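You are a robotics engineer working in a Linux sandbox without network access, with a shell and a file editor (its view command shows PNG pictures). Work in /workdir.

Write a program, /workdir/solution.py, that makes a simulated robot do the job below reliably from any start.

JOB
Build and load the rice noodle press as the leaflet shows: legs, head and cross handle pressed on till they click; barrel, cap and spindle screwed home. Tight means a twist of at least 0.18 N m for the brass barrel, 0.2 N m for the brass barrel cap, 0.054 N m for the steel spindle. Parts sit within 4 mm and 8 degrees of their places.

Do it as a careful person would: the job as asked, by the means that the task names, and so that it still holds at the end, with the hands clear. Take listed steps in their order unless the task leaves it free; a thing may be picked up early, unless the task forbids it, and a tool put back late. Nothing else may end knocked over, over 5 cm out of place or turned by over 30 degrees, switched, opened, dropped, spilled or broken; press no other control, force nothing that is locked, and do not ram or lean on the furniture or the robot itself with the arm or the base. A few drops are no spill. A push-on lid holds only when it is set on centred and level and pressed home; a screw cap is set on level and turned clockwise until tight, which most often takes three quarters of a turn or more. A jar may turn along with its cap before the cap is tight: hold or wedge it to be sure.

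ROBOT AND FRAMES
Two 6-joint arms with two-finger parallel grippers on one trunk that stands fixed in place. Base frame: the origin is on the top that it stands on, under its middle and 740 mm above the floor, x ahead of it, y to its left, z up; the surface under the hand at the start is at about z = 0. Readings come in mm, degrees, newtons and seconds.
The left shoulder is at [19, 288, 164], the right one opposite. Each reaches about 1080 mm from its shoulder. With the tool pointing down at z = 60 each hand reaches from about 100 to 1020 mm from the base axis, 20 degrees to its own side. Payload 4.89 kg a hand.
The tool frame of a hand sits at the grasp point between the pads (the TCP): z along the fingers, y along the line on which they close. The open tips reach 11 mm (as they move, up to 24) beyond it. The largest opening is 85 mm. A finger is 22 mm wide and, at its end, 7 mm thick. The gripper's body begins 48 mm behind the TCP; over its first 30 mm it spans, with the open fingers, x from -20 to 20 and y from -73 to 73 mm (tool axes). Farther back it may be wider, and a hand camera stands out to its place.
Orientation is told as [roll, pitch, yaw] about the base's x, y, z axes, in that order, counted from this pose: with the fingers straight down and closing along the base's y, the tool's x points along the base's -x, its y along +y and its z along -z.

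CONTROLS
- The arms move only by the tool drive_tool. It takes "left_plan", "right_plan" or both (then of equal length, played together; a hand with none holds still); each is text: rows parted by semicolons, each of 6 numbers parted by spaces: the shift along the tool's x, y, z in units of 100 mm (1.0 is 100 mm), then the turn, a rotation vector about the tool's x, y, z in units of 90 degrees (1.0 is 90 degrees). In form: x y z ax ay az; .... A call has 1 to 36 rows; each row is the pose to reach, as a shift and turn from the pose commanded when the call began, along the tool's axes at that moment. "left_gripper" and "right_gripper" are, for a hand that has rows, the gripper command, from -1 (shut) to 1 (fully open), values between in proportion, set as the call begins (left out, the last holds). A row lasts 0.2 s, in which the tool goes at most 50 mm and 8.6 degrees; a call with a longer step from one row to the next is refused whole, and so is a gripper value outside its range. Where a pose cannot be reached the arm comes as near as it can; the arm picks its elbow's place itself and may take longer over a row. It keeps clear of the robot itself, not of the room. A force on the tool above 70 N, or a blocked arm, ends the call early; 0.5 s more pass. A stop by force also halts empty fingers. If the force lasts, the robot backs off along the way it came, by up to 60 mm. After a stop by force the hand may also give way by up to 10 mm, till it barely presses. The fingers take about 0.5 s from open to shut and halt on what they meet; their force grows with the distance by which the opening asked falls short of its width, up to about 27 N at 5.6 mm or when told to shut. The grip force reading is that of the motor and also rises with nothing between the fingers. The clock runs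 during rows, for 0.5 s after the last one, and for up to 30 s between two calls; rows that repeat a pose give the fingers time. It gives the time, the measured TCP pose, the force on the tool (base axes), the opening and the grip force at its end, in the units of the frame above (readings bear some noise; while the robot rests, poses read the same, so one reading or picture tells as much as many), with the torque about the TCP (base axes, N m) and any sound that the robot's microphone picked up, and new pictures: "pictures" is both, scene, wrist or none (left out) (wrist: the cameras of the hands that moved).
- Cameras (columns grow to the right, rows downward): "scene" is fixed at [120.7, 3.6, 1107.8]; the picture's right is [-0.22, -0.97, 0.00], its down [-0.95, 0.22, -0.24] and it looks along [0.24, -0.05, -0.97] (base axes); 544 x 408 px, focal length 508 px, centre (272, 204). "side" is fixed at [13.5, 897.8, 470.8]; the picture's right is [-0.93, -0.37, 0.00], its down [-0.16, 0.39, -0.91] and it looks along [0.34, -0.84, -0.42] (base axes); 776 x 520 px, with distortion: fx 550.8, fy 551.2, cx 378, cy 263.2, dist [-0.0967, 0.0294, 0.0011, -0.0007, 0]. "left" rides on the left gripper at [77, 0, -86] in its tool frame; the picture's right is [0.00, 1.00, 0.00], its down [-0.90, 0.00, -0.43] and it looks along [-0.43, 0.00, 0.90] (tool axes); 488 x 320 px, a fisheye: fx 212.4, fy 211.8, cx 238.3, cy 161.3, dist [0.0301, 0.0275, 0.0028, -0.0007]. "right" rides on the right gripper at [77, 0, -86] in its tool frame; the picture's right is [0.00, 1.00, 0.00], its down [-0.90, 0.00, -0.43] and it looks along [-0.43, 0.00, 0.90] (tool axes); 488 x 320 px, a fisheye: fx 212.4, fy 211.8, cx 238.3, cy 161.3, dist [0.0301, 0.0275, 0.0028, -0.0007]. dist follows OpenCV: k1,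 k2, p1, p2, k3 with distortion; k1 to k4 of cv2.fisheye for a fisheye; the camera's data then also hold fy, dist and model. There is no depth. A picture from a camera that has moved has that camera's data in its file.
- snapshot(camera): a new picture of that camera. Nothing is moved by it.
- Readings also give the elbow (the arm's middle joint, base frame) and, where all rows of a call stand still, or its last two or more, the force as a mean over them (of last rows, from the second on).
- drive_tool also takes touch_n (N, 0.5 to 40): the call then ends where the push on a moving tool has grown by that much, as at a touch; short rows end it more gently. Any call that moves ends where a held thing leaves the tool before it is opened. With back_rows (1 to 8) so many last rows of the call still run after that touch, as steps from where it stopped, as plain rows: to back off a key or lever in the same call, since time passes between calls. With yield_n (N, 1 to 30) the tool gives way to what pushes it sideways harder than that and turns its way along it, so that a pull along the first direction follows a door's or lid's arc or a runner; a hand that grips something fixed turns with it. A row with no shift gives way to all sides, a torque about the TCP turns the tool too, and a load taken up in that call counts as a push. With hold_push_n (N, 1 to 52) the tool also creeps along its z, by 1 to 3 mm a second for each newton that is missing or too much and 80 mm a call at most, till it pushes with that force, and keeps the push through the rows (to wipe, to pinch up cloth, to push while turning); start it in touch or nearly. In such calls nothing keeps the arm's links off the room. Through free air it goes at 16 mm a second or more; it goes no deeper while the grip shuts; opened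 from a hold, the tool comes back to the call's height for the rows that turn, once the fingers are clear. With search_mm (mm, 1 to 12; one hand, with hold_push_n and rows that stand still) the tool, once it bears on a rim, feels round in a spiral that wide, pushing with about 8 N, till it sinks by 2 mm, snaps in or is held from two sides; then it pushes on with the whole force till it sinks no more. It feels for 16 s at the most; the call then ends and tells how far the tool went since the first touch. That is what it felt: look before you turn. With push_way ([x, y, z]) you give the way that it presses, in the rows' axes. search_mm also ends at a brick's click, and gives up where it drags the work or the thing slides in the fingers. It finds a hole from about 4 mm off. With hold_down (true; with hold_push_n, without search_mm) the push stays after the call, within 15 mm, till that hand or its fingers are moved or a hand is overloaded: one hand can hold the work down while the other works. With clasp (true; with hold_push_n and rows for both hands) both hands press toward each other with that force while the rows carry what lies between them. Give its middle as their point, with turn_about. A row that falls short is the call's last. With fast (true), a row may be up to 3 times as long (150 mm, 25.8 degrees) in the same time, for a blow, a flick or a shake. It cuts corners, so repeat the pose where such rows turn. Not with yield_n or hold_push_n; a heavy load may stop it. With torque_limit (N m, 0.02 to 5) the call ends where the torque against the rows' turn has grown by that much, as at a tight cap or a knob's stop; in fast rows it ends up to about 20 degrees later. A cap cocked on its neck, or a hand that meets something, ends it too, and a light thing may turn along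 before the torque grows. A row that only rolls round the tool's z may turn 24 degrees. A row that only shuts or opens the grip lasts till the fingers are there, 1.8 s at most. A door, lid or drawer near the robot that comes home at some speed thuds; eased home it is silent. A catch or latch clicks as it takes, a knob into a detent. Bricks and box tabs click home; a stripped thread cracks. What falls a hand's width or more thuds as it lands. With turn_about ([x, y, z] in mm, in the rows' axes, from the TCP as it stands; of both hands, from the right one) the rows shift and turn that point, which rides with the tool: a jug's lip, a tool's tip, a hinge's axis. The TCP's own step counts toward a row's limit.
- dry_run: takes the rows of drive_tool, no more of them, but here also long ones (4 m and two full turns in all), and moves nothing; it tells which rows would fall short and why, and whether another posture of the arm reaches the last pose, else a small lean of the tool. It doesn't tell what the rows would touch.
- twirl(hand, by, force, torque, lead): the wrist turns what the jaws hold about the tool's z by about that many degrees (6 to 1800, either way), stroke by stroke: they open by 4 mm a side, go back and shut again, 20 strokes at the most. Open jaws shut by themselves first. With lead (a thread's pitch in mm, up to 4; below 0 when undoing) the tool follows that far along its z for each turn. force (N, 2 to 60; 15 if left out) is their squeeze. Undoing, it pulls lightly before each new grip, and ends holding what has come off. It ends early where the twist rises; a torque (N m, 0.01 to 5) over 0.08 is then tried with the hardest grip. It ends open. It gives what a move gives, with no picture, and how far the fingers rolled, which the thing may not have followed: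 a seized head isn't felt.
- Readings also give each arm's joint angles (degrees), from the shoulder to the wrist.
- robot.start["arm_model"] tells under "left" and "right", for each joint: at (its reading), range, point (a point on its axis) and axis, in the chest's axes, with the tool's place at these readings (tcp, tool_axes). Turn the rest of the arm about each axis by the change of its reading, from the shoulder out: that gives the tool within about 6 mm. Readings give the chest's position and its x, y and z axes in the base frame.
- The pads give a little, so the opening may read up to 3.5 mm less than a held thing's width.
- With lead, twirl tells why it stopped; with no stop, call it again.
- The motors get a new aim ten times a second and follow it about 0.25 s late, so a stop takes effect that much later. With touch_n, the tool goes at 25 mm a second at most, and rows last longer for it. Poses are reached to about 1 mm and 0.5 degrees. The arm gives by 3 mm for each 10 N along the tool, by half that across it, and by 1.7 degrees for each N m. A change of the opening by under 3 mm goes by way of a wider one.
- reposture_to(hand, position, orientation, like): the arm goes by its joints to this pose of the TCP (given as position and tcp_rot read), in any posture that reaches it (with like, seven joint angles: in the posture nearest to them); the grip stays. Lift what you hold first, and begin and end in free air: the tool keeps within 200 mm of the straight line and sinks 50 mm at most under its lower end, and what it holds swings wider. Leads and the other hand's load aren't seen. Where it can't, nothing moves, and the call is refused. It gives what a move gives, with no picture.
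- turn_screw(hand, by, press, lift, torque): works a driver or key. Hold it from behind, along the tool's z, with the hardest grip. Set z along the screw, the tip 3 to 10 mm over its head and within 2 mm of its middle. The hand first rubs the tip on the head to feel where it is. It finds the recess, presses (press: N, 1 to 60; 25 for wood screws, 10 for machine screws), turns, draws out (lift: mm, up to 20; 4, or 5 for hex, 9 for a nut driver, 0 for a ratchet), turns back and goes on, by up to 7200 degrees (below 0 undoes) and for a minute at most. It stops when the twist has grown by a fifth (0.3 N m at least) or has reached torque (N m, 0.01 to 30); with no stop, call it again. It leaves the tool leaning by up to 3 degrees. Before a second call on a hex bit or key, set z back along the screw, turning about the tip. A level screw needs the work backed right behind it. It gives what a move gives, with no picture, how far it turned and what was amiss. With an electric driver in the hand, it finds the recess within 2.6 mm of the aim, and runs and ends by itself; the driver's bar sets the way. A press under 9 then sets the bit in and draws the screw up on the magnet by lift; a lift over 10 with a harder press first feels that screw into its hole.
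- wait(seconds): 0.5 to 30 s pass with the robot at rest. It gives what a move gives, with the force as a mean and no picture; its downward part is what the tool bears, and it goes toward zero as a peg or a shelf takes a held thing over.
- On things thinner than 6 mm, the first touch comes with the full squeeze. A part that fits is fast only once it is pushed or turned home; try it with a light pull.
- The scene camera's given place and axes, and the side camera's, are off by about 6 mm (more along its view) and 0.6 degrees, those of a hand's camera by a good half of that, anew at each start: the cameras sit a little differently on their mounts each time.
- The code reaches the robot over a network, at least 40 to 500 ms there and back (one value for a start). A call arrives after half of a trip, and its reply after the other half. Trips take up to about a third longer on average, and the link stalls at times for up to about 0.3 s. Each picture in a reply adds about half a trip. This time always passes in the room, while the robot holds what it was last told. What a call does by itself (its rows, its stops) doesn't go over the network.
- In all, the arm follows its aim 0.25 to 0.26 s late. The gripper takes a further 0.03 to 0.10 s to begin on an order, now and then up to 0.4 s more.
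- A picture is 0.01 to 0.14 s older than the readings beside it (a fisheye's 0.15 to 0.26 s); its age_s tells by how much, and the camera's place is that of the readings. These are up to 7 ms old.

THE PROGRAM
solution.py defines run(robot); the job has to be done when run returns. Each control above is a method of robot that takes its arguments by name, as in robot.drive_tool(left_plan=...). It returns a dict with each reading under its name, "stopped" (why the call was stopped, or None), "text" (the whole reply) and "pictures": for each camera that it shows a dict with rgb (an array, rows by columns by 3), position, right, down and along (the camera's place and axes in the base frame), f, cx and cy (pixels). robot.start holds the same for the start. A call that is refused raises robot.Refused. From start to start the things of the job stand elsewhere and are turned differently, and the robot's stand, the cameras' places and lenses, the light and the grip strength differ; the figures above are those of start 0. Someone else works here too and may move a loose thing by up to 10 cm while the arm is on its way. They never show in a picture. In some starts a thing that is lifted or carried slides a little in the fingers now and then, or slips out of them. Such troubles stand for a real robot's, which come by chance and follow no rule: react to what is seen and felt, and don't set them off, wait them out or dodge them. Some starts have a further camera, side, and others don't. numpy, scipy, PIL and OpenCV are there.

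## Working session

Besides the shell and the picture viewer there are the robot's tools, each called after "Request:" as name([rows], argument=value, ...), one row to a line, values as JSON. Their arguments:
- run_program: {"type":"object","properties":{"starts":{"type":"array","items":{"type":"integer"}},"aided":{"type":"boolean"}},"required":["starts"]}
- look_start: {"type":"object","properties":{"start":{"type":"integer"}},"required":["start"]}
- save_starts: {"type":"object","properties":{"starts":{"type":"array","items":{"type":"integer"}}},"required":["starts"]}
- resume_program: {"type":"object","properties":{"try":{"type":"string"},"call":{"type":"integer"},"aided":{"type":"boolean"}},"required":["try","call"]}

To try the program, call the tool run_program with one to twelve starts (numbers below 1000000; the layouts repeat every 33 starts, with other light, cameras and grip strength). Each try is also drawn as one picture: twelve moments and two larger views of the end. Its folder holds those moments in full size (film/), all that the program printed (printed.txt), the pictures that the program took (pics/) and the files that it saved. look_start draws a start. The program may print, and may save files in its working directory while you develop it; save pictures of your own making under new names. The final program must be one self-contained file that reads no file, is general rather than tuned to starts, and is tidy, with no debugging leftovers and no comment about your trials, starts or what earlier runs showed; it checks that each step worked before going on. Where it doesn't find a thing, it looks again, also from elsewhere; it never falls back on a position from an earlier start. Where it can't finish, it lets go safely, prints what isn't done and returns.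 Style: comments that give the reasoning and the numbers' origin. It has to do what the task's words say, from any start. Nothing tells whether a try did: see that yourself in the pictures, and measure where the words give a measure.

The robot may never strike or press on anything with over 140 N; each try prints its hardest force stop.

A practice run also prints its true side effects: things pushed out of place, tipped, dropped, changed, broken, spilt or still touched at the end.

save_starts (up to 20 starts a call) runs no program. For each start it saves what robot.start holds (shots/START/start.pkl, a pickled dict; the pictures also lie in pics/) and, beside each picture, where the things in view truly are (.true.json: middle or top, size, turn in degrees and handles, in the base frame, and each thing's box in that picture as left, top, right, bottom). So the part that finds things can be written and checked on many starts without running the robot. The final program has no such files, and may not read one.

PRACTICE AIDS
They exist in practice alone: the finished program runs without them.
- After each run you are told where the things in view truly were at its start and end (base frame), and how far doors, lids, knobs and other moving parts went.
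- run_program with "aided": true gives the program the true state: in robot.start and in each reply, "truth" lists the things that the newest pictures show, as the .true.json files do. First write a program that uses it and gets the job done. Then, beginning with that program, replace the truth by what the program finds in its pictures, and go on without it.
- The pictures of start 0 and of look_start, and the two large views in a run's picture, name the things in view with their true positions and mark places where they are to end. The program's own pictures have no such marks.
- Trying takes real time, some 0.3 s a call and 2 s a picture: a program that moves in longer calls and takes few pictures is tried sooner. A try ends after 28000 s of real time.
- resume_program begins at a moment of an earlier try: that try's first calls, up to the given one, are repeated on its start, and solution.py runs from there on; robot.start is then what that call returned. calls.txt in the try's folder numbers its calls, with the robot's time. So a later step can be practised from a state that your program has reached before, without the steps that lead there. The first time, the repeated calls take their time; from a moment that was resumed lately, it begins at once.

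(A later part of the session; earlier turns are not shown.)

```bash
cd /workdir; ls; ls dev src; cat dev/build.sh; wc -l src/*.py
```

```text
dev
pics
runs
shots
solution.py
src
start0
truth.py
dev:
base0.py
build.sh
cam.py
colors.py
crops.py
dims.py
ds.py
kin.py
lint.py
main_click.py
main_click2.py
main_data.py
main_dev.py
main_drop.py
main_dry.py
main_mech1.py
main_mech2.py
main_mech3.py
mont.py
odd.sh
plan_test.py
pre.py
presses.py
rv.py
snd.py
sub.py
survey_test.py

src:
s1_geometry.py
s2_shapes.py
s3_vision.py
s4_motion.py
s5_planning.py
s6_job.py
#!/bin/bash
# usage: build.sh main.py [modules...]
cd /workdir; m=$1; shift
if [ $# -eq 0 ]; then cat src/s*.py > solution.py; else for k in "$@"; do cat src/s$k*.py; done > solution.py; fi
[ -n "$m" ] && [ "$m" != "-" ] && cat $m >> solution.py
python3 -c "import ast;ast.parse(open('/workdir/solution.py').read())" && wc -l solution.py; date
   227 src/s1_geometry.py
   221 src/s2_shapes.py
   453 src/s3_vision.py
   337 src/s4_motion.py
   210 src/s5_planning.py
   699 src/s6_job.py
  2147 total
```

```bash
cd /workdir; cat src/s6_job.py
```

```text
# ---------------------------------------------------------------------------------- the bench

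# Tool place, pitch and yaw for the right hand's first look round; the left hand's are mirrored.
# The last two turn the camera about, which shows up the error of its mount.
SURVEY = [((440, -325, 260), 5, 0), ((370, -320, 220), 30, 0), ((350, -220, 220), 30, 0),
          ((420, -200, 250), 0, 0), ((350, -110, 220), 30, 0), ((400, -60, 250), 0, 0),
          ((330, -60, 160), -10, -70), ((330, -60, 160), 10, 130)]
LEGS = ("leg 1", "leg 2", "leg 3")
# The boards have holders for these parts; they are looked for there first.
POSTS = [(name, "left board", holder @ shift(0, 0, POST_LEVELS["leg"])) for name, holder in zip(LEGS, HOLDERS)] \
    + [(name, "right board", post @ shift(0, 0, POST_LEVELS[name]))
       for name, post in (("disc", DISC_POST), ("handle", HANDLE_POST))]
LEAFLET_ORDER = (*LEGS, "dish", "head", "disc", "barrel", "dough", "piston", "cap", "spindle", "handle")


def kind_of(name):
    return "leg" if name in LEGS else name


class Bench:
    """Keeps track of where things are, by looking with the hands' cameras."""

    def __init__(self, robot):
        self.room, self.readings = Room(), dict(robot.start, clicked=0)
        self.things = self.room.things
        self.arms = [Arm(robot, side, self.room, self.readings) for side in SIDES]
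        self.arms[0].other, self.arms[1].other = self.arms[::-1]
        self.built = {}  # the parts in the press, with their poses on the base
        self.doubted, self.fallen = set(), set()
        self.overview = []

    def others(self, name):
        return [thing for other, thing in self.things.items() if other not in self.doubted | {name}]

    def sweep(self, offset=0 * Z):
        views = []
        for arm in self.arms[::-1]:
            for place, pitch, yaw in SURVEY:
                mirror = MIRROR[arm.side]
                pose = tool_pose((place + offset) * mirror, 0, pitch, yaw * mirror[1])
                joints = solve_arm(arm.side, pose)
                if joints is None:
                    continue
                slack, things, _ = arm.clearance(joints, FULL_OPEN, planning=True)
                if slack[0] > 0 and things[0] > 25:
                    views.append(arm.look_from(pose))
        return views

    def votes(self, views, centre=400 * X, reach=900.0):
        """Votes over the table round a centre, and how likely a thing is at each of their places."""
        low = np.maximum(centre - reach, (30, self.room.right_edge, 0))
        high = np.minimum(centre + reach, (BACK_WALL, self.room.left_edge + 80, 0))
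        votes = Votes(views, (*low[:2], 3), (*high[:2], 88), 4)
        places = votes.points[1]
        # Close to the wall or the leaflet, pale votes are most likely their own.
        return votes, np.clip(self.room.fixed_distance(places) / 30 - 0.3, 0, 1) \
            * (places[..., 1] < self.room.left_edge + 10) * (foot_distance(places) > FOOT_RADIUS)

    def survey(self):
        views = self.overview = self.sweep()
        for arm in self.arms:
            learn_table_colour([view for view in views if view.camera is arm.camera])
        self.room.right_edge, self.room.left_edge = table_edges(views)
        leaflet = find("leaflet", Votes(views, (400, -480, 10), (760, 480, 270), 12), [])
        if leaflet:
            self.things["leaflet"] = leaflet
        # The base and the boards are plain enough to be found with the cameras as given. Fitted in
        # all views at once, they show the error of the mounts; then they are found anew.
        for least in (0.1, FAIR_SCORE):
            votes, allowed = self.votes(views)
            y = votes.points[0, ..., 1]
            found = {name: find(name, votes, self.others(name), allowed * side, least=least)
                     for name, side in (("base", True), ("left board", y > 0), ("right board", y < 0))}
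            adjust([thing for thing in found.values() if thing], views,
                   cameras=[arm.camera for arm in self.arms], blurs=(4, 2, 1, 0.6))
        for name, thing in found.items():
            self.take_note(name, thing)
        for name, board, post in POSTS:
            if board in self.things:
                thing = Thing(kind_of(name), self.things[board].pose @ post)
                thing.views, near = list(views), nearest_views(thing, views, 4)
                adjust([thing], near, self.others(name))
                if rate(thing, near, self.others(name)) > FAIR_SCORE:
                    self.take_note(name, thing)
        # Large and distinct parts first, so that their votes don't mislead the search for the rest.
        for name in ("head", "dish", "barrel", "cap", "disc", "handle", "piston", "dough", "spindle", *LEGS):
            if name not in self.things:
                self.take_note(name, find(kind_of(name), votes, self.others(name), allowed))

    def take_note(self, name, thing):
        """Keeps a thing's new pose, or with None comes to doubt the old. Returns which it was."""
        if thing is None:
            self.doubted.add(name)
            return False
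        self.doubted.discard(name)
        old = self.things.get(name)
        if name == "base" and old:  # keep the sockets' numbers
            change = yaw_of(inverse(old.pose) @ thing.pose)
            thing.pose = thing.pose @ turn((wrap(change, 120) - change) * Z)
            for part, place in self.built.items():
                self.things[part].pose = thing.pose @ place
        elif thing.kind in ("barrel", "dough", "piston") and tilt_of(thing.pose) > 45:
            # The ends look alike. What has toppled points away from where it stood, or from the
            # board over whose edge it went.
            stood = old or self.things.get("left board" if thing.centre[1] > 0 else "right board", thing)
            top = old.pose[:3, 2] if old and tilt_of(old.pose) > 45 else thing.centre - stood.centre
            if thing.pose[:3, 2] @ (top * (X + Y)) < 0:
                thing.pose = end_over_end(thing)
        self.things[name] = thing
        return True

    def look_at(self, target, views=(), distance=205.0, along=None):
        """A new view of the target from another direction than these views have, in a list."""
        seen_from = [unit(target - view.eye) for view in views]
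        arms = [arm for arm in self.arms if arm.load] or self.arms
        choices = [(*arm.viewpoint(target, seen_from, distance, along), arm) for arm in arms]
        _, pose, arm = min(choices, key=lambda choice: choice[0])
        return [] if pose is None else [arm.look_from(pose)]

    def search_round(self, name, centre, reach, rounds):
        """Looks for a thing round a point, from two new sides in each round."""
        views = []
        for k in range(rounds):
            for _ in range(2):
                views += self.look_at(centre * (X + Y) + 20 * Z, views, 175 + reach / 2 + 40 * k)
            votes, allowed = self.votes(views, centre, reach + 60 * k)
            if views and self.take_note(name, find(kind_of(name), votes, self.others(name), allowed,
                                                   name in self.fallen)):
                return True
        return False

    def search(self, name):
        """Looks for a thing round its last place; then all over the bench, and from near at
        whatever has its colour there."""
        kind, old, tried = kind_of(name), self.things.get(name), []
        if old and self.search_round(name, old.centre, 130 + old.radius, 2):
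            return
        for offset in (0 * Z, np.array([40, -50, 30]), np.array([-20, 50, -20])):
            votes, allowed = self.votes(self.sweep(offset) if old or offset.any() else self.overview)
            if self.take_note(name, find(kind, votes, self.others(name), allowed, name in self.fallen)):
                return
            seeds = votes.seeds(kind, resting_poses(kind, name in self.fallen), allowed, self.others(name))
            new = (seed for seed in seeds if all(gap(seed.pose, pose) > 70 for pose in tried))
            for seed in itertools.islice(new, 3):
                tried.append(seed.pose)
                if self.search_round(name, seed.centre, 40 + seed.radius, 1):
                    return
        raise Lost(f"the {name} is nowhere to be seen")

    def clear_doubts(self):
        for name in sorted(self.doubted, key=lambda name: (name not in FIXTURES, name)):
            self.search(name)

    def inspect(self, name):
        """Two near views from different sides tell how a leaning or lying part really lies."""
        thing, views = self.things[name], []
        for _ in range(2):
            views += self.look_at(thing.centre, views)
        if views:
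            votes, allowed = self.votes(views, thing.centre, thing.radius + 30)
            fits = [fit_from(thing, views, self.others(name)),
                    find(thing.kind, votes, self.others(name), allowed, name in self.fallen)]
            if name in LEGS and tilt_of(thing.pose) > 45:  # only its thicker pin clicks into the base
                fits.append(fit_from(Thing("leg", end_over_end(fits[0])), views, self.others(name)))
            fits = [fit for fit in fits if fit is not None and fit.score > FAIR_SCORE]
            if self.take_note(name, max(fits, key=lambda fit: fit.weight, default=None)):
                if name == "handle":
                    self.find_socket()
                if name == "barrel" and tilt_of(self.things[name].pose) > 45:
                    self.find_top()
        self.things[name].inspected = True

    def find_top(self):
        """Only the barrel's top takes the cap, and a fall may have turned it end over end."""
        barrel = self.things["barrel"]
        aside = unit(np.cross(Z, barrel.pose[:3, 2]))
        views = [view for way in (0.45, 0, -0.45)
                 for view in self.look_at(barrel.centre, distance=185, along=way * aside - Z)]
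        adjust([barrel], views, self.others("barrel"), blurs=(1.0, 0.6))
        if sum(rib_offsets(barrel, views)) < -0.15:
            barrel.pose = end_over_end(barrel)

    def find_socket(self):
        """The handle's outline hardly tells which way up it lies; the dark socket in its foot does,
        seen from either side of the bar. If that shows nowhere, it is underneath."""
        handle, others = self.things["handle"], self.others("handle")
        bar = handle.pose[:3, 0]
        aside, level = unit(np.cross(Z, bar)), shift(handle.centre)
        level[:3, :3] = np.array([bar, aside, np.cross(bar, aside)]).T
        views = [view for way in (aside, -aside) for view in self.look_at(handle.centre, along=way - Z)]
        trials = [Thing("handle", level @ turn(roll * X) @ shift(-handle.high / 2 * Z))
                  for roll in (0, 90, 180, 270)]
        for trial in trials:
            trial.play, trial.views = np.diag([2, 2, 2, 1, 1, 3]), views + handle.views
            adjust([trial], views + nearest_views(trial, handle.views, 2), others)
        # A true socket gives 0.05 or more in each view that faces it; plain brass hardly ever does.
        darkness = [min(socket_darkness(trial, views), default=0) for trial in trials]
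        self.things["handle"] = trials[np.argmax([0.03, *darkness[1:]])]

    def as_seen(self, name, view):
        """The thing as this view alone places it, within a few mm of where it was; or None if
        too little of it would show."""
        thing, others = self.things[name], self.others(name)
        scans = scans_of(thing, [view], others, 2)
        if not scans or scans[0].count < 25 or scans[0].share < (0.25 if thing.kind in FIXTURES else 0.45):
            return None
        trial = Thing(thing.kind, thing.pose)
        slide(trial, [view], others, grid(6, 6, 0, 2))
        adjust([trial], [view], others, blurs=(1.5, 0.7))
        rate(trial, [view], others)
        return trial

    def confirm(self, name, view):
        """Refines a thing's pose with a new view, or comes to doubt it. While it hasn't moved, the
        older views still hold."""
        thing, others, trial = self.things[name], self.others(name), self.as_seen(name, view)
        if trial is None:
            return
        still = Thing(thing.kind, thing.pose)
        still.play, still.views, still.inspected = thing.play, [view, *thing.views], thing.inspected
        adjust([still], [view] + nearest_views(still, thing.views, 2), others, blurs=(1.0, 0.6))
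        trial.play, trial.views = thing.play, [view]
        best = still if rate(still, [view], others) > 0.75 * trial.score else trial
        self.take_note(name, best if best.score > POOR_SCORE else None)

    def has_gone(self, name, view):
        trial = self.as_seen(name, view)
        return trial is not None and trial.score < NO_SCORE

    def check_neighbours(self, name, view):
        """Anything near enough to have been moved into the hand's way has to be where it was."""
        thing = self.things[name]
        for other, neighbour in list(self.things.items()):
            apart = np.linalg.norm(neighbour.centre - thing.centre) - neighbour.radius - thing.radius
            if other not in (name, "leaflet", *self.built) and apart < 130 and self.has_gone(other, view):
                self.doubted.add(other)

    def fit_load(self, arm, view):
        """Measures how the part sits in the fingers, and returns whether the view shows that. The
        pads centre it between them; along them it is off a little, unless it has slid or swung."""
        thing, others = self.things[arm.load], self.others(arm.load)
        closing, axis = arm.pose[:3, 1], thing.pose[:3, 0 if arm.width == BAR_WIDTH else 2]
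        pivot = apply(arm.pose, (0, 0, tip_reach(arm.opening) - 6))
        axes = np.array([unit(np.cross(closing, axis)), closing, axis])
        moves = np.block([[axes, np.zeros((3, 3))],
                          [np.radians(np.cross(axes, thing.centre - pivot)), axes]]).T
        steps = np.array(list(itertools.product(range(-6, 7, 2), [0], range(-8, 7, 2), [0],
                                                range(-9, 10, 3), [0]))) @ moves.T
        spin = 1.0 * (thing.kind in ("head", "handle", "dish"))
        nod = 3 if thing.kind == "dish" else 0.4  # only pinched at its wall

        def fitted(trial, spreads):
            trial.play = moves * spreads
            adjust([trial], [view], others)
            rate(trial, [view], others)
            return trial

        sway = 0.6 if thing.kind == "barrel" else 1.5  # its foot hardly shows against the brass disc
        best = firm = fitted(Thing(thing.kind, thing.pose), (1, 0.3, 0.5, nod, sway, 2 * spin))
        for sinks, swings in (((0,), (0,)), ((0, 12, 24, 36), range(-45, 46, 15))):
            trials = [Thing(thing.kind, moved(thing.pose, pivot, np.r_[-sink * axis, swing * closing]))
                      for sink in sinks if sink < 0.6 * thing.high[2] for swing in swings]
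            for trial in sorted(trials, key=lambda trial: -slide(trial, [view], others, steps))[:3]:
< truncated lines 266-415 >
...lf.seats(name)
            costs = place_costs(arm, name, [base @ other for other in seats], inverse(arm.hold), True)
            if np.isinf(costs).all():
                raise Trouble(f"the {name} can't be put in as it is held")
            seat = seats[np.argmin(costs + [0.2 * turn_between(seat, other) for other in seats])]
        raise Trouble("the press is not where it was seen")

    def lower(self, arm, seated):
        """Lowers the part until it touches or is as deep as the fingers can take it. If it bears
        on the rim, it feels for the hole. Returns whether it is in."""
        kind = kind_of(arm.load)
        goal = seated[2, 3] + let_go_height(kind, inverse(arm.hold)) - PARTS[kind].seat
        touch, slack = 12 if kind in CLICKERS else 4, 6 if kind == "dish" else 3
        arm.line(shift(0, 0, goal - 3 - arm.pose[2, 3]) @ arm.aim, 0.06, touch_n=touch)
        if arm.pose[2, 3] > goal + slack and kind != "dish":
            arm.drive([arm.aim] * 3, hold_push_n=max(touch, 9), search_mm=3.5, push_way=arm.downward)
            if kind == "barrel":  # if it has given way in the fingers, it would topple off the rim
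                self.fit_load(arm, arm.look())
                barrel = self.things[kind].pose
                if tilt_of(barrel) > 5 or barrel[2, 3] > PARTS[kind].rim - 0.5:
                    return False
        self.check_hold(arm)
        return arm.pose[2, 3] < goal + slack

    def put_in(self, name):
        """One go at bringing a part from the bench into its place. Returns whether it is there."""
        plan, in_press = self.take(name)
        arm = plan.arm
        if not in_press:
            return self.set_aside(arm, plan.place)
        seat = self.nearest_seat(name, plan.place)
        for _ in range(3):
            if self.lower(arm, self.bring(arm, name, seat)):
                break
            seat = self.nearest_seat(name, self.things[name].pose)
            arm.line(shift(0, 0, 30) @ arm.aim, 0.2)
        else:
            return self.set_aside(arm)
        if name in THREADS:
            return self.check_seated(name, self.screw_home(arm, name))
        self.let_go(arm)
        return self.check_seated(name)

    def nearest_seat(self, name, pose):
        on_base = inverse(self.things["base"].pose) @ pose
        return min(self.seats(name), key=lambda seat: turn_between(seat, on_base))

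    def set_aside(self, arm, place=None):
        """Puts the held part down on a free spot."""
        name, tool = arm.load, inverse(arm.hold)
        for places in handier_places(self.room, name) if place is None else ():
            places += [shift(0, 0, 10) @ other for other in places]  # should the fingers reach lower
            costs = place_costs(arm, name, places, tool, False)
            if np.isfinite(costs).any():
                place = places[np.argmin(costs + [5 * other[2, 3] for other in places])]
                break
        if place is None:
            raise Trouble(f"there is no room to put the {name} down")
        arm.travel(shift(0, 0, 60) @ place @ tool)
        self.check_hold(arm)
        self.fit_load(arm, arm.look())
        arm.line(shift(0, 0, 15) @ place @ inverse(arm.hold), 0.3)
        arm.line(shift(0, 0, -22) @ arm.aim, 0.06, touch_n=3)
        self.let_go(arm)
        self.doubted.add(name)
        return False

    def check_seated(self, name, fast=True):
        """Looks whether the part that was let go at the press sits in its place. If it doesn't, it
        is noted where it is, or as lost. One that isn't fast counts as lying loose there."""
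        views = [arm.look() for arm in self.arms if not arm.parked]
        if any(self.has_gone("base", view) for view in views):
            self.search("base")
        last, kind, others = self.things[name], kind_of(name), self.others(name)
        seat = self.nearest_seat(name, last.pose)
        place = self.things["base"].pose @ seat
        # Their mates centre most parts, and one that isn't in stands 7 mm higher at the least.
        within, slant = (6.5, 14) if kind == "dough" else (5, 9) if kind in SUNK else (4.5, 6)
        if kind == "dish":  # nothing centres it, so it is measured finely, from two sides
            views, within = views + self.look_at(place[:3, 3], views), min(3.5, 2.6 + 0.3 * self.goes)
        if kind == "dough" and all(angle_between(view.eye - place[:3, 3], Z) > 20 for view in views):
            views += self.look_at(place[:3, 3] + 60 * Z, along=-Z)
        for attempt in range(4):
            seated = Thing(kind, place)
            seated.play = np.diag([2, 2, 2, 2, 2, 4])
            slide(seated, views, others, grid(yaw=20 * (kind == "handle")))
            adjust([seated], views, others)
            sits = rate(seated, views, others) > POOR_SCORE and tilt_of(seated.pose) < slant \
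                and gap(seated.pose, place) < within
            best = seated
            if not sits or seated.score < 1.5 * FAIR_SCORE or not fast:
                tries = [Thing(kind, pose) for pose in caught_poses(last, place)]
                for near in sorted(tries, key=lambda near: -slide(near, views, others, grid(8, 8, 8)))[:3]:
                    near.play = LOOSE
                    adjust([near], views, others)
                    if rate(near, views, others) > FAIR_SCORE and near.weight > 1.3 * best.weight + 10:
                        best, sits = near, gap(near.pose, place) < within and tilt_of(near.pose) < slant
            if sits and fast:
                self.things[name], self.built[name] = Thing(kind, place), seat
                return True
            if best.score > FAIR_SCORE and len(views) > 1:
                self.things[name], best.play, best.inspected, best.views = best, LOOSE, True, views
                if attempt > 1 or kind not in SUNK or gap(best.pose, place) > 45 or tilt_of(best.pose) > 22:
                    return False
                self.press(best.centre + best.high[2] / 2 * Z, 0, 4)  # it may just have caught on a rim
                views = []
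            views += self.look_at(seated.centre, views)
        self.mislay(name)
        return False

    def mislay(self, name):
        """The part has fallen; it will be looked for from the spot under its last place."""
        thing = self.things[name]
        thing.pose = shift(0, 0, -lowest(thing)) @ thing.pose
        self.doubted.add(name)
        self.fallen.add(name)

    def screwing_pose(self, arm, name, axis):
        """The arm and the tool's pose, on the seated part, from which a whole stroke is free."""
        part, choices = PARTS[name], []
        for other in self.arms:
            starts = [axis @ grasp_pose(name, Grasp(part.holds[0], azimuth, 0, 0))
                      for azimuth in range(0, 360, 15)]
            ways = [[shift(0, 0, 60) @ start] + [start @ turn(a * Z) for a in np.linspace(0, STROKE + 20, 7)]
                    for start in starts]
            costs = ways_cost(other, ways, part.width + 10, (name,)) + 30 * (other is not arm)
            choices.append((costs.min(), other, starts[costs.argmin()]))
        cost, arm, start = min(choices, key=lambda choice: choice[0])
        if np.isinf(cost):
            raise Trouble(f"there is no room to turn the {name}")
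        return arm, start

    def screw_home(self, arm, name):
        """Starts the thread as the part is held, then turns it stroke by stroke. Returns whether it
        came tight at the thread's end; if it jams before, it is turned out again."""
        part, thread, pose = PARTS[name], THREADS[name], self.things[name].pose
        middle = (pose[:2, 3] + self.things["base"].pose[:2, 3]) / 2
        travel, turned, tight = 360 * thread.turns, 0.0, False
        rows = [pose @ turn(-angle * Z) @ inverse(pose) @ arm.aim
                for angle in np.linspace(0, FIRST_STROKE, 11)[1:]]
        if np.isfinite(ways_cost(arm, [[arm.aim, *rows[3::3]]], part.width, (name,), 0)[0]):
            arm.drive(rows, hold_push_n=4, push_way=arm.downward)
            turned = FIRST_STROKE
        turner, home = self.screwing_pose(arm, name, shift(*middle, part.seat))
        if turner is not arm or angle_between(arm.aim[:3, 2], -Z) > 4:
            self.let_go(arm)
            turner.travel(shift(0, 0, HOVER) @ home, part.width + GAPE)
            turner.line(shift(0, 0, (travel - turned) * thread.pitch / 360) @ home, 0.2, touch_n=6)
        arm, arm.load = turner, None

        def stroke(angle, squeeze):
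            """Takes a new grip and turns; returns the twist at the end, or None with no grip."""
            start = shift(0, 0, max(0, travel - turned) * thread.pitch / 360) @ home
            start = start @ turn(max(0, -angle) * Z)
            arm.set_opening(part.width + 9)
            back = (solve_arm(arm.side, start)[5] - arm.joints[5]) * MIRROR[arm.side][1]
            arm.roll(back, arm.aim[2, 3] - start[2, 3])
            if gap(arm.aim, start) > 2 or turn_between(start, arm.aim) > 1:
                arm.line(start, 0.2, rest=0)
            arm.settle(start)
            arm.set_opening(part.width - squeeze)
            if not self.holds(arm, part.width):
                return None
            arm.roll(angle, angle * thread.pitch / 360 + 1)  # 1 mm more keeps a push of 3 N on it
            return arm.twist(thread.tight / 2)

        while turned < 1.6 * travel and not tight:
            angle = np.clip(abs(travel + 30 - turned), 50, STROKE)
            # The twist sags by a fifth before it is read. Short of a wide margin, the last strokes
            # are made with the whole squeeze.
            squeeze, margin = (thread.squeeze, 0.06) if turned < travel else (8, 0.015)
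            twist = stroke(angle, squeeze)
            if twist is None:
                break
            tight, turned = twist > thread.tight + margin, turned + angle
        while tight and 0 < turned < 0.7 * travel and stroke(-STROKE, 8) is not None:
            turned -= STROKE
        self.things[name].pose = shift(*middle, part.seat + max(0, travel - turned) * thread.pitch / 360)
        arm.set_opening(part.width + 10)
        arm.back_off()
        return tight and turned > 0.7 * travel

    def press(self, point, opening, force):
        """Presses down on a point with the finger tips; slowly, as the stop takes 0.25 s."""
        choices = []
        for arm in self.arms:
            for lean in (0, 12, 24, 36) if opening == 0 else (0,):
                tools = pointing_poses(point, opening, lean)
                ways = [[shift(0, 0, 4 + lean / 4) @ tool, shift(0, 0, 15) @ tool @ shift(0, 0, -35)]
                        for tool in tools]
                costs = ways_cost(arm, ways, opening) + lean
                for k in np.flatnonzero(np.isfinite(costs)):
                    far = np.abs(solve_arm(arm.side, ways[k][1]) - arm.joints).max()
                    choices.append((costs[k] + far / 4, arm, ways[k]))
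                if np.isfinite(costs).any():
                    break
        if not choices:
            return
        _, arm, (near, away) = min(choices, key=lambda choice: choice[0])
        try:
            arm.travel(away, opening)
        except Blocked:
            return
        arm.line(near, 0.3)
        # Driven straight down, the yielding arm shoves outward with a quarter of its push.
        inward = unit((SHOULDER * MIRROR[arm.side] - point) * (X + Y))
        arm.line(shift(14 * (0.17 * inward - Z)) @ near, 0.02, touch_n=force)
        arm.line(away, 0.3)

    def press_joints(self, rounds, check_all=False):
        """A push of 2 N from the side undoes a clicked joint, so screwing undoes most of them.
        Each takes again at about 5 N, but only if that goes straight through it. They are pressed
        in turn until the count says that all hold, or, as a snap may go unheard, until two
        rounds have undone none. Returns whether it came to that."""
        joints = [name for name in self.built if kind_of(name) in CLICKERS]
        spots = [apply(self.things[name].pose, self.things[name].high * Z) for name in joints]
        if "head" in joints:  # on its spokes
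            spots[3:4] = [apply(self.things["head"].pose @ spoke, (50, 0, 8.7)) for spoke in SPOKES[::-1]]
        quiet = 0
        for k, spot in enumerate(spots * rounds):
            clicked = self.readings["clicked"] = min(self.readings["clicked"], len(joints))
            if clicked == len(joints) and k >= 6 * check_all or quiet == 2 * len(spots):
                return True
            self.press(spot, 0, 7 if k // len(spots) % 2 else 4.5)
            quiet = quiet + 1 if self.readings["clicked"] >= clicked else 0
        return self.readings["clicked"] >= len(joints)

    def free_hands(self, name, slipped):
        """After a go at a part has gone wrong: empties the hands and finds out where the part is.
        Returns whether it happens to sit in its place."""
        for arm in self.arms:
            arm.aim = arm.pose
        arm = next((arm for arm in self.arms if arm.load), None)
        if arm is None:
            self.doubted.add(name)
            return False
        arm.load = None if slipped else name
        if arm.pose[2, 3] < 300:
            arm.line(shift(0, 0, 30) @ arm.aim, 0.3)
        if not slipped:
            return self.set_aside(arm)
        if np.hypot(*(self.things[name].centre - self.things["base"].centre)[:2]) < 90:
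            arm.set_opening(FULL_OPEN)
            return self.check_seated(name, name not in THREADS)
        self.mislay(name)
        return False

    def fit_part(self, name):
        trouble = None
        for self.goes in range(8):
            try:
                if trouble and self.free_hands(name, isinstance(trouble, Slipped)):
                    return
                trouble = None
                if self.put_in(name):
                    return
            except Lost:
                raise
            except Trouble as latest:
                trouble = latest
        raise trouble or Trouble(f"the {name} would not go into its place")

    def build(self):
        self.survey()
        for name in LEAFLET_ORDER:
            self.fit_part(name)
            if name != "handle":
                self.press_joints(2)
        if not self.press_joints(12, check_all=True):
            raise Trouble("a clicked joint keeps coming loose")


def run(robot):
    job = Job(robot)
    try:
        job.build()
    except Exception as trouble:  # whatever it is, the hands are to be left empty and clear
        missing = [name for name in LEAFLET_ORDER if name not in job.built]
        print(f"Not done: {trouble}. Not yet in the press: {', '.join(missing) or 'nothing'}.")
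        with contextlib.suppress(Trouble):
            if any(arm.load for arm in job.arms):
                job.free_hands(missing[0], isinstance(trouble, Slipped))
    for arm in job.arms:
        with contextlib.suppress(Trouble):
            arm.park()
```

```bash
cd /workdir; sed -n 262,420p src/s6_job.py; cat dev/main_dev.py
```

```text
        for sinks, swings in (((0,), (0,)), ((0, 12, 24, 36), range(-45, 46, 15))):
            trials = [Thing(thing.kind, moved(thing.pose, pivot, np.r_[-sink * axis, swing * closing]))
                      for sink in sinks if sink < 0.6 * thing.high[2] for swing in swings]
            for trial in sorted(trials, key=lambda trial: -slide(trial, [view], others, steps))[:3]:
                fitted(trial, (4, 0.3, 5, nod, 8, 3 * spin))
                if trial.score > max(FAIR_SCORE, 1.25 * firm.score + 0.1) and trial.weight > best.weight:
                    best = trial
            if best.score > POOR_SCORE:
                break
        thing.pose, thing.score = best.pose, best.score
        arm.hold = inverse(arm.pose) @ best.pose
        return best.score > NO_SCORE


# ---------------------------------------------------------------------------------- the job

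STROKE = 174.0


def caught_poses(thing, place):
    """The poses, other than its place, in which a part that was let go may rest on the press."""
    poses = [moved(pose, thing.centre, np.r_[0, 0, 0, lean]) for pose in (place, thing.pose)
             for lean in (0 * Z, *15 * heading(np.arange(0, 360, 60)))]
    if thing.kind in SUNK:  # wedged aslant in its mate's mouth
        poses += [shift(*place[:2, 3], PARTS[thing.kind].rim + 5) @ turn(45 * way) @ shift(-thing.high / 2 * Z)
                  for way in heading(np.arange(0, 360, 30))]
    return poses


class Job(Bench):
    goes = 0  # how many goes at the present part have failed

    def seats(self, name):
        """The poses on the base that the part may take."""
        part = PARTS[kind_of(name)]
        # The leaflet shows the handle square to the line from the middle to one leg.
        frame = SOCKETS[LEGS.index(name)] if name in LEGS else turn(90 * Z * (name == "handle"))
        return [frame @ shift(0, 0, part.seat) @ turn(yaw * Z) for yaw in range(0, 360, part.symmetry)]

    def plan(self, name, shunned):
        """A move into the press; failing that, to a free spot where the part is handier.
        Returns the plan, or None, and whether it leads into the press."""
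        thing = self.things[name]
        ends = [thing.pose]
        if thing.kind in REVERSIBLE:
            ends = [end for end in (thing.pose, end_over_end(thing)) if end[2, 2] > -0.5]
        for in_press in (True, False):
            for thing.pose in ends:
                seats = [self.things["base"].pose @ seat for seat in self.seats(name)]
                for places in [seats] if in_press else handier_places(self.room, name):
                    plan = plan_move(self.arms, name, places, in_press, shunned)
                    if plan.arm:
                        return plan, in_press
        return None, False

    def shove(self, name):
        """Pushes a part that can't be grasped where it is into the open."""
        arm, start, end = plan_shove(self.arms, name)
        arm.travel(start @ shift(0, 0, -HOVER), 0)
        if arm.line(start, 0.15, touch_n=5)["arrived"]:
            arm.line(end, 0.07, touch_n=8)
        arm.back_off(50)
        self.doubted.add(name)

    def take(self, name):
        """Picks the part up and returns the plan that it is held for."""
        shunned, kind = [], kind_of(name)
        for _ in range(10):
            self.clear_doubts()
            if not self.things[name].inspected and (self.things[name].play is LOOSE or name in self.fallen):
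                self.inspect(name)
                continue
            plan, in_press = self.plan(name, shunned)
            if plan is None:
                self.shove(name)
                continue
            arm, grasp = plan.arm, grasp_pose(kind, plan.grasp)
            planned = self.things[name].pose @ grasp
            width = BAR_WIDTH if plan.grasp.hold in BAR_HOLDS else PARTS[kind].width
            try:
                arm.travel(planned @ shift(0, 0, -HOVER), width + GAPE)
            except Blocked:
                shunned.append((arm.side, plan.grasp.tilt))
                continue
            view = arm.look()
            self.confirm(name, view)
            self.check_neighbours(name, view)
            tool = self.things[name].pose @ grasp
            if self.doubted or gap(tool, planned) > 8 or np.isinf(pick_costs(arm, name, [tool])[0]):
                continue
            if self.grip(arm, tool, width):
                arm.load, arm.hold, arm.width = name, inverse(grasp), width
                self.things[name].views = []
                self.lift(arm)
                return plan, in_press
            arm.set_opening(width + GAPE)
            arm.back_off()
            shunned.append((arm.side, plan.grasp.tilt))
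            self.doubted.add(name)
        raise Trouble(f"the {name} could not be picked up")

    def grip(self, arm, tool, width):
        """Comes down round a part, feeling for anything in the way, and shuts the fingers."""
        arm.line(tool @ shift(0, 0, -HOVER + 15), 0.5, rest=0)
        if not arm.line(tool, 0.15, touch_n=6)["arrived"]:
            return False
        arm.settle(tool)
        arm.set_opening(0)
        return self.holds(arm, width)

    def lift(self, arm):
        """A part that lies against an arm's foot would catch on it, so it is drawn 20 mm clear."""
        rims = self.things[arm.load].surface(4.0)
        foot = SHOULDER * MIRROR["left" if rims[0, 1] > 0 else "right"]
        outward = min((rims - foot) * (X + Y), key=np.linalg.norm)
        aside = unit(outward) * max(0, FOOT_RADIUS + 20 - np.linalg.norm(outward))
        arm.line(shift((5 if aside.any() else 20) * Z + aside) @ arm.aim, 0.2, rest=0)
        arm.line(shift(0, 0, 70) @ arm.aim, 0.5)
        self.check_hold(arm)

    def holds(self, arm, width):
        # Empty fingers read 0.2 mm, the dish's wall 4; the pads give by up to 3.5 mm.
        return abs(arm.opening - width) < 3.5 if width else 1.2 < arm.opening < 8

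    def check_hold(self, arm):
        if not self.holds(arm, arm.width):
            raise Slipped(f"the {arm.load} has slipped out of the fingers")

    def let_go(self, arm):
        arm.load = None
        arm.set_opening(arm.width + (GAPE if arm.width == 0 else 10))
        arm.back_off()

    def bring(self, arm, name, seat):
        """Carries the part to just over its mate; returns the tool's pose with the part seated."""
        part = PARTS[kind_of(name)]
        for _ in range(4):
            planned = self.things["base"].pose @ seat @ inverse(arm.hold)
            arm.travel(shift(0, 0, part.rim - part.seat + 45) @ planned)
            self.check_hold(arm)
            view = arm.look()
            if not self.fit_load(arm, view) and self.goes < 2:
                raise Trouble(f"the {name} is not in the fingers as it was taken")
            self.confirm("base", view)
            self.clear_doubts()
            base = self.things["base"].pose
            seated = base @ seat @ inverse(arm.hold)
            if gap(seated, planned) < 8 and turn_between(seated, planned) < 8:
                near = shift(0, 0, part.rim - part.seat + 5) @ seated
                arm.line(shift(0, 0, 12) @ near, 0.3, rest=0)
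                if arm.line(near, 0.1, touch_n=4)["arrived"]:
                    arm.settle(near, 0.45)
                return seated
            seats = self.seats(name)
            costs = place_costs(arm, name, [base @ other for other in seats], inverse(arm.hold), True)
            if np.isinf(costs).all():
                raise Trouble(f"the {name} can't be put in as it is held")
            seat = seats[np.argmin(costs + [0.2 * turn_between(seat, other) for other in seats])]
        raise Trouble("the press is not where it was seen")


# ---- dev wrapper: logging only
import time as _time, pickle as _pickle, traceback as _tb
np.set_printoptions(precision=1,suppress=True,linewidth=170,legacy='1.25')
_SKIP=('clock','left_','right_','chest','left joints','right joints','taken','stops so far')
_NAME={'noodle press base':'base','noodle dish':'dish','pierced brass disc':'disc','rice dough roll':'dough','wooden piston':'piston','steel leg':'leg','three-armed press head':'head','brass barrel':'barrel','brass barrel cap':'cap','steel spindle':'spindle','cross handle':'handle','noodle press leaflet':'leaflet','press barrel board':'right board','press frame board':'left board'}
_G={'truth':[],'views':[],'n':0,'clock':0,'snd':''}
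def _log(*a):
    with open('log.txt','a') as f: f.write(' '.join(str(x) for x in a)+'\n')
def _note(*a):
    t=f'[{_G["n"]}|{_G["clock"]:.0f}] '+' '.join(str(x) for x in a); _log('*',t)
    with open('notes.txt','a') as f: f.write(t+'\n')
class _Logged:
    def __init__(s,robot): s.r=robot; s.start=robot.start; s.Refused=robot.Refused
    def __getattr__(s,name):
        def f(**a):
            _G['n']+=1
            short={k:(f'{v.count(";")+1}r[{" ".join("%.3g"%float(x) for x in v.split(";")[-1].split())}]' if k.endswith('_plan') else v) for k,v in a.items()}
            t0=_time.time()
            try: r=getattr(s.r,name)(**a)
            except Exception as e: _note('REFUSED',name,short,e); raise
            _G['clock']=r.get('clock') or _G['clock']
            if name=='snapshot': _G['truth']=r.get('truth') or []
            extra=[l[:150] for l in r.get('text','').split('\n') if not l.startswith(_SKIP)]
            _G['snd']+=''.join('+' if w=='snap' else '-' for w in re.findall('snap|pop',' '.join(l for l in r.get('text','').split('\n') if l.startswith('heard'))))
            x=[x for x in SIDES if x+'_plan' in a]
            _log(f'#{_G["n"]} t={r.get("clock")} r{_time.time()-t0:.1f}',name[:5],' '.join(f'{k}={v}' for k,v in short.items()),*[f'| {r[x+"_position"]} {r[x+"_tcp_rot"]} F{r[x+"_contact_force"]} T{r[x+"_torque"][2]} w{r[x+"_grip_width"]} f{r[x+"_finger_force"]}' for x in x],extra or '')
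            bad=[l for l in extra if any(w in l for w in('leant','blocked','out of reach','left the tool','thud','crack','above'))]
            if bad: _note('!!',bad)
            return r
        return f
def _err(th):
    c=[t for t in _G['truth'] if _NAME.get(t['name'])==th.kind]
    if not c: return ''
    def cen(t): return np.array(t['centre'])-(18*heading(t['yaw']+90) if th.kind=='head' else 0)
    t=min(c,key=lambda t:np.linalg.norm(cen(t)-th.centre)); return f'err{th.centre-cen(t)} tilt {tilt_of(th.pose):.0f}/{t["tilt"]}'
def _wrap(cls,name,after=None,before=None):
    old=getattr(cls,name)
    def new(s,*a,**k):
        b=before(s,*a,**k) if before else None
        r=old(s,*a,**k)
        if after: after(s,r,b,*a,**k)
        return r
    setattr(cls,name,new)
def _look(s,v,b):
    v.n=_G['n']; rec=dict(n=_G['n'],side=s.side,pic=dict(v.picture),tool=s.pose,opening=s.opening,depth=v.robot_depth.astype(np.float16),error=s.camera.error,table=s.camera.table,truth=_G['truth'],things={n:(t.kind,t.pose) for n,t in s.room.things.items()},load=s.load,hold=s.hold)
    with open('views.pkl','ab') as f: _pickle.dump(rec,f)
_wrap(Arm,'look',_look)
_wrap(Bench,'survey',lambda s,r,b:_note('survey',s.room.right_edge,s.room.left_edge,'doubted',s.doubted,[np.r_[a.camera.error[:3,3],turn_of(a.camera.error)] for a in s.arms],'; '.join(f'{n} {t.centre.round()} {t.score:.2f}'+(f' t{tilt_of(t.pose):.0f}' if t.play is LOOSE else '') for n,t in s.things.items())))
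_wrap(Bench,'search',lambda s,r,b,n:_note('found',n,s.things[n].centre,'%.2f'%s.things[n].score,'tilt %.0f'%tilt_of(s.things[n].pose),_err(s.things[n])),lambda s,n:_note('SEARCH',n))
_wrap(Bench,'inspect',lambda s,r,b,n:_note('inspect',n,'%.2f'%s.things[n].score,'tilt %.0f'%tilt_of(s.things[n].pose),_err(s.things[n])))
_wrap(Bench,'as_seen',lambda s,r,b,n,v:r is not None and (_note if r.score<.35 else _log)('  as_seen',n,'%.2f'%r.score,'moved %.1f'%gap(r.pose,s.things[n].pose),_err(s.things[n])))
_wrap(Bench,'confirm',lambda s,r,b,n,v:_note('confirm',n,'%.2f'%s.things[n].score,'moved %.1f'%gap(b,s.things[n].pose),_err(s.things[n])),lambda s,n,v:s.things[n].pose)
_wrap(Job,'plan',lambda s,r,b,n,sh:_note('PLAN',n,r[0].arm.side,tuple(r[0].grasp),'%.0f'%r[0].cost,'' if r[1] else 'STAGE') if r[0] else _note('SHOVE',n))
_wrap(Job,'grip',lambda s,r,b,a,t,w:r or _note('GRIP FAILED',a.opening,(inverse(t)@a.pose)[:3,3]))
_wrap(Bench,'fit_load',lambda s,r,b,a,v:_note('load','%.2f'%s.things[a.load].score,'' if r else 'UNCONFIRMED','d',(a.hold-b)[:3,3],turn_of(a.hold@inverse(b)),_err(s.things[a.load])),lambda s,a,v:a.hold)
_wrap(Job,'lower',lambda s,r,b,a,se:_note('lower',r,f'calls {_G["n"]-b} xyz',(a.pose-se)[:3,3],'clicked',s.readings['clicked']),lambda *a:_G['n'])
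_wrap(Job,'check_seated',lambda s,r,b,n,f=True:_note('seated' if r else 'NOT SEATED',n,_err(s.things[n]),'calls',_G['n']-b,'clicked',s.readings['clicked']),lambda *a:_G['n'])
_wrap(Job,'press',lambda s,r,b,p,o,f,*a:_note('press',p.round(),f,_G['snd'][b:],'->',s.readings['clicked']),lambda s,*a:len(_G['snd']))
_wrap(Job,'free_hands',None,lambda s,n,sl:_note('SLIP' if sl else 'TROUBLE',[(a.load,a.pose[:3,3]) for a in s.arms if a.load]))
_wrap(Job,'screw_home',lambda s,r,b,a,n:_note('screwed' if r else 'NOT TIGHT',n,'twists',_G.pop('tw',[]),'clicked',s.readings['clicked']))
_wrap(Arm,'twist',lambda s,r,b,w:_G.setdefault('tw',[]).append(round(float(r),2)))
_wrap(Job,'set_aside',None,lambda s,a,p=None:_note('ASIDE',a.load))
_rib=rib_offsets
def rib_offsets(b,v):
    r=list(_rib(b,v)); _note('RIBS',np.round(r,2).tolist(),b.pose[:3,2]); return r
_oldinit=Trouble.__init__
Trouble.__init__=lambda s,t:(_oldinit(s,t),_note('RAISE',t))[0]
_build=Job.build
def _b(s):
    try: _build(s); _note('DONE clicked',s.readings['clicked'])
    except Trouble: raise
    except Exception: _note('CRASH',_tb.format_exc()[-1500:]); raise
Job.build=_b
_run=run
def run(robot):
    t0=_time.time()
    try: _run(_Logged(robot))
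    except Exception: _note('CRASH',_tb.format_exc()[-1500:]); print('CRASH')
    import resource,os; _note('END real %.0f cpu %.0f rss %d'%(_time.time()-t0,_time.process_time(),resource.getrusage(0).ru_maxrss/1024),os.uname()[1])
```

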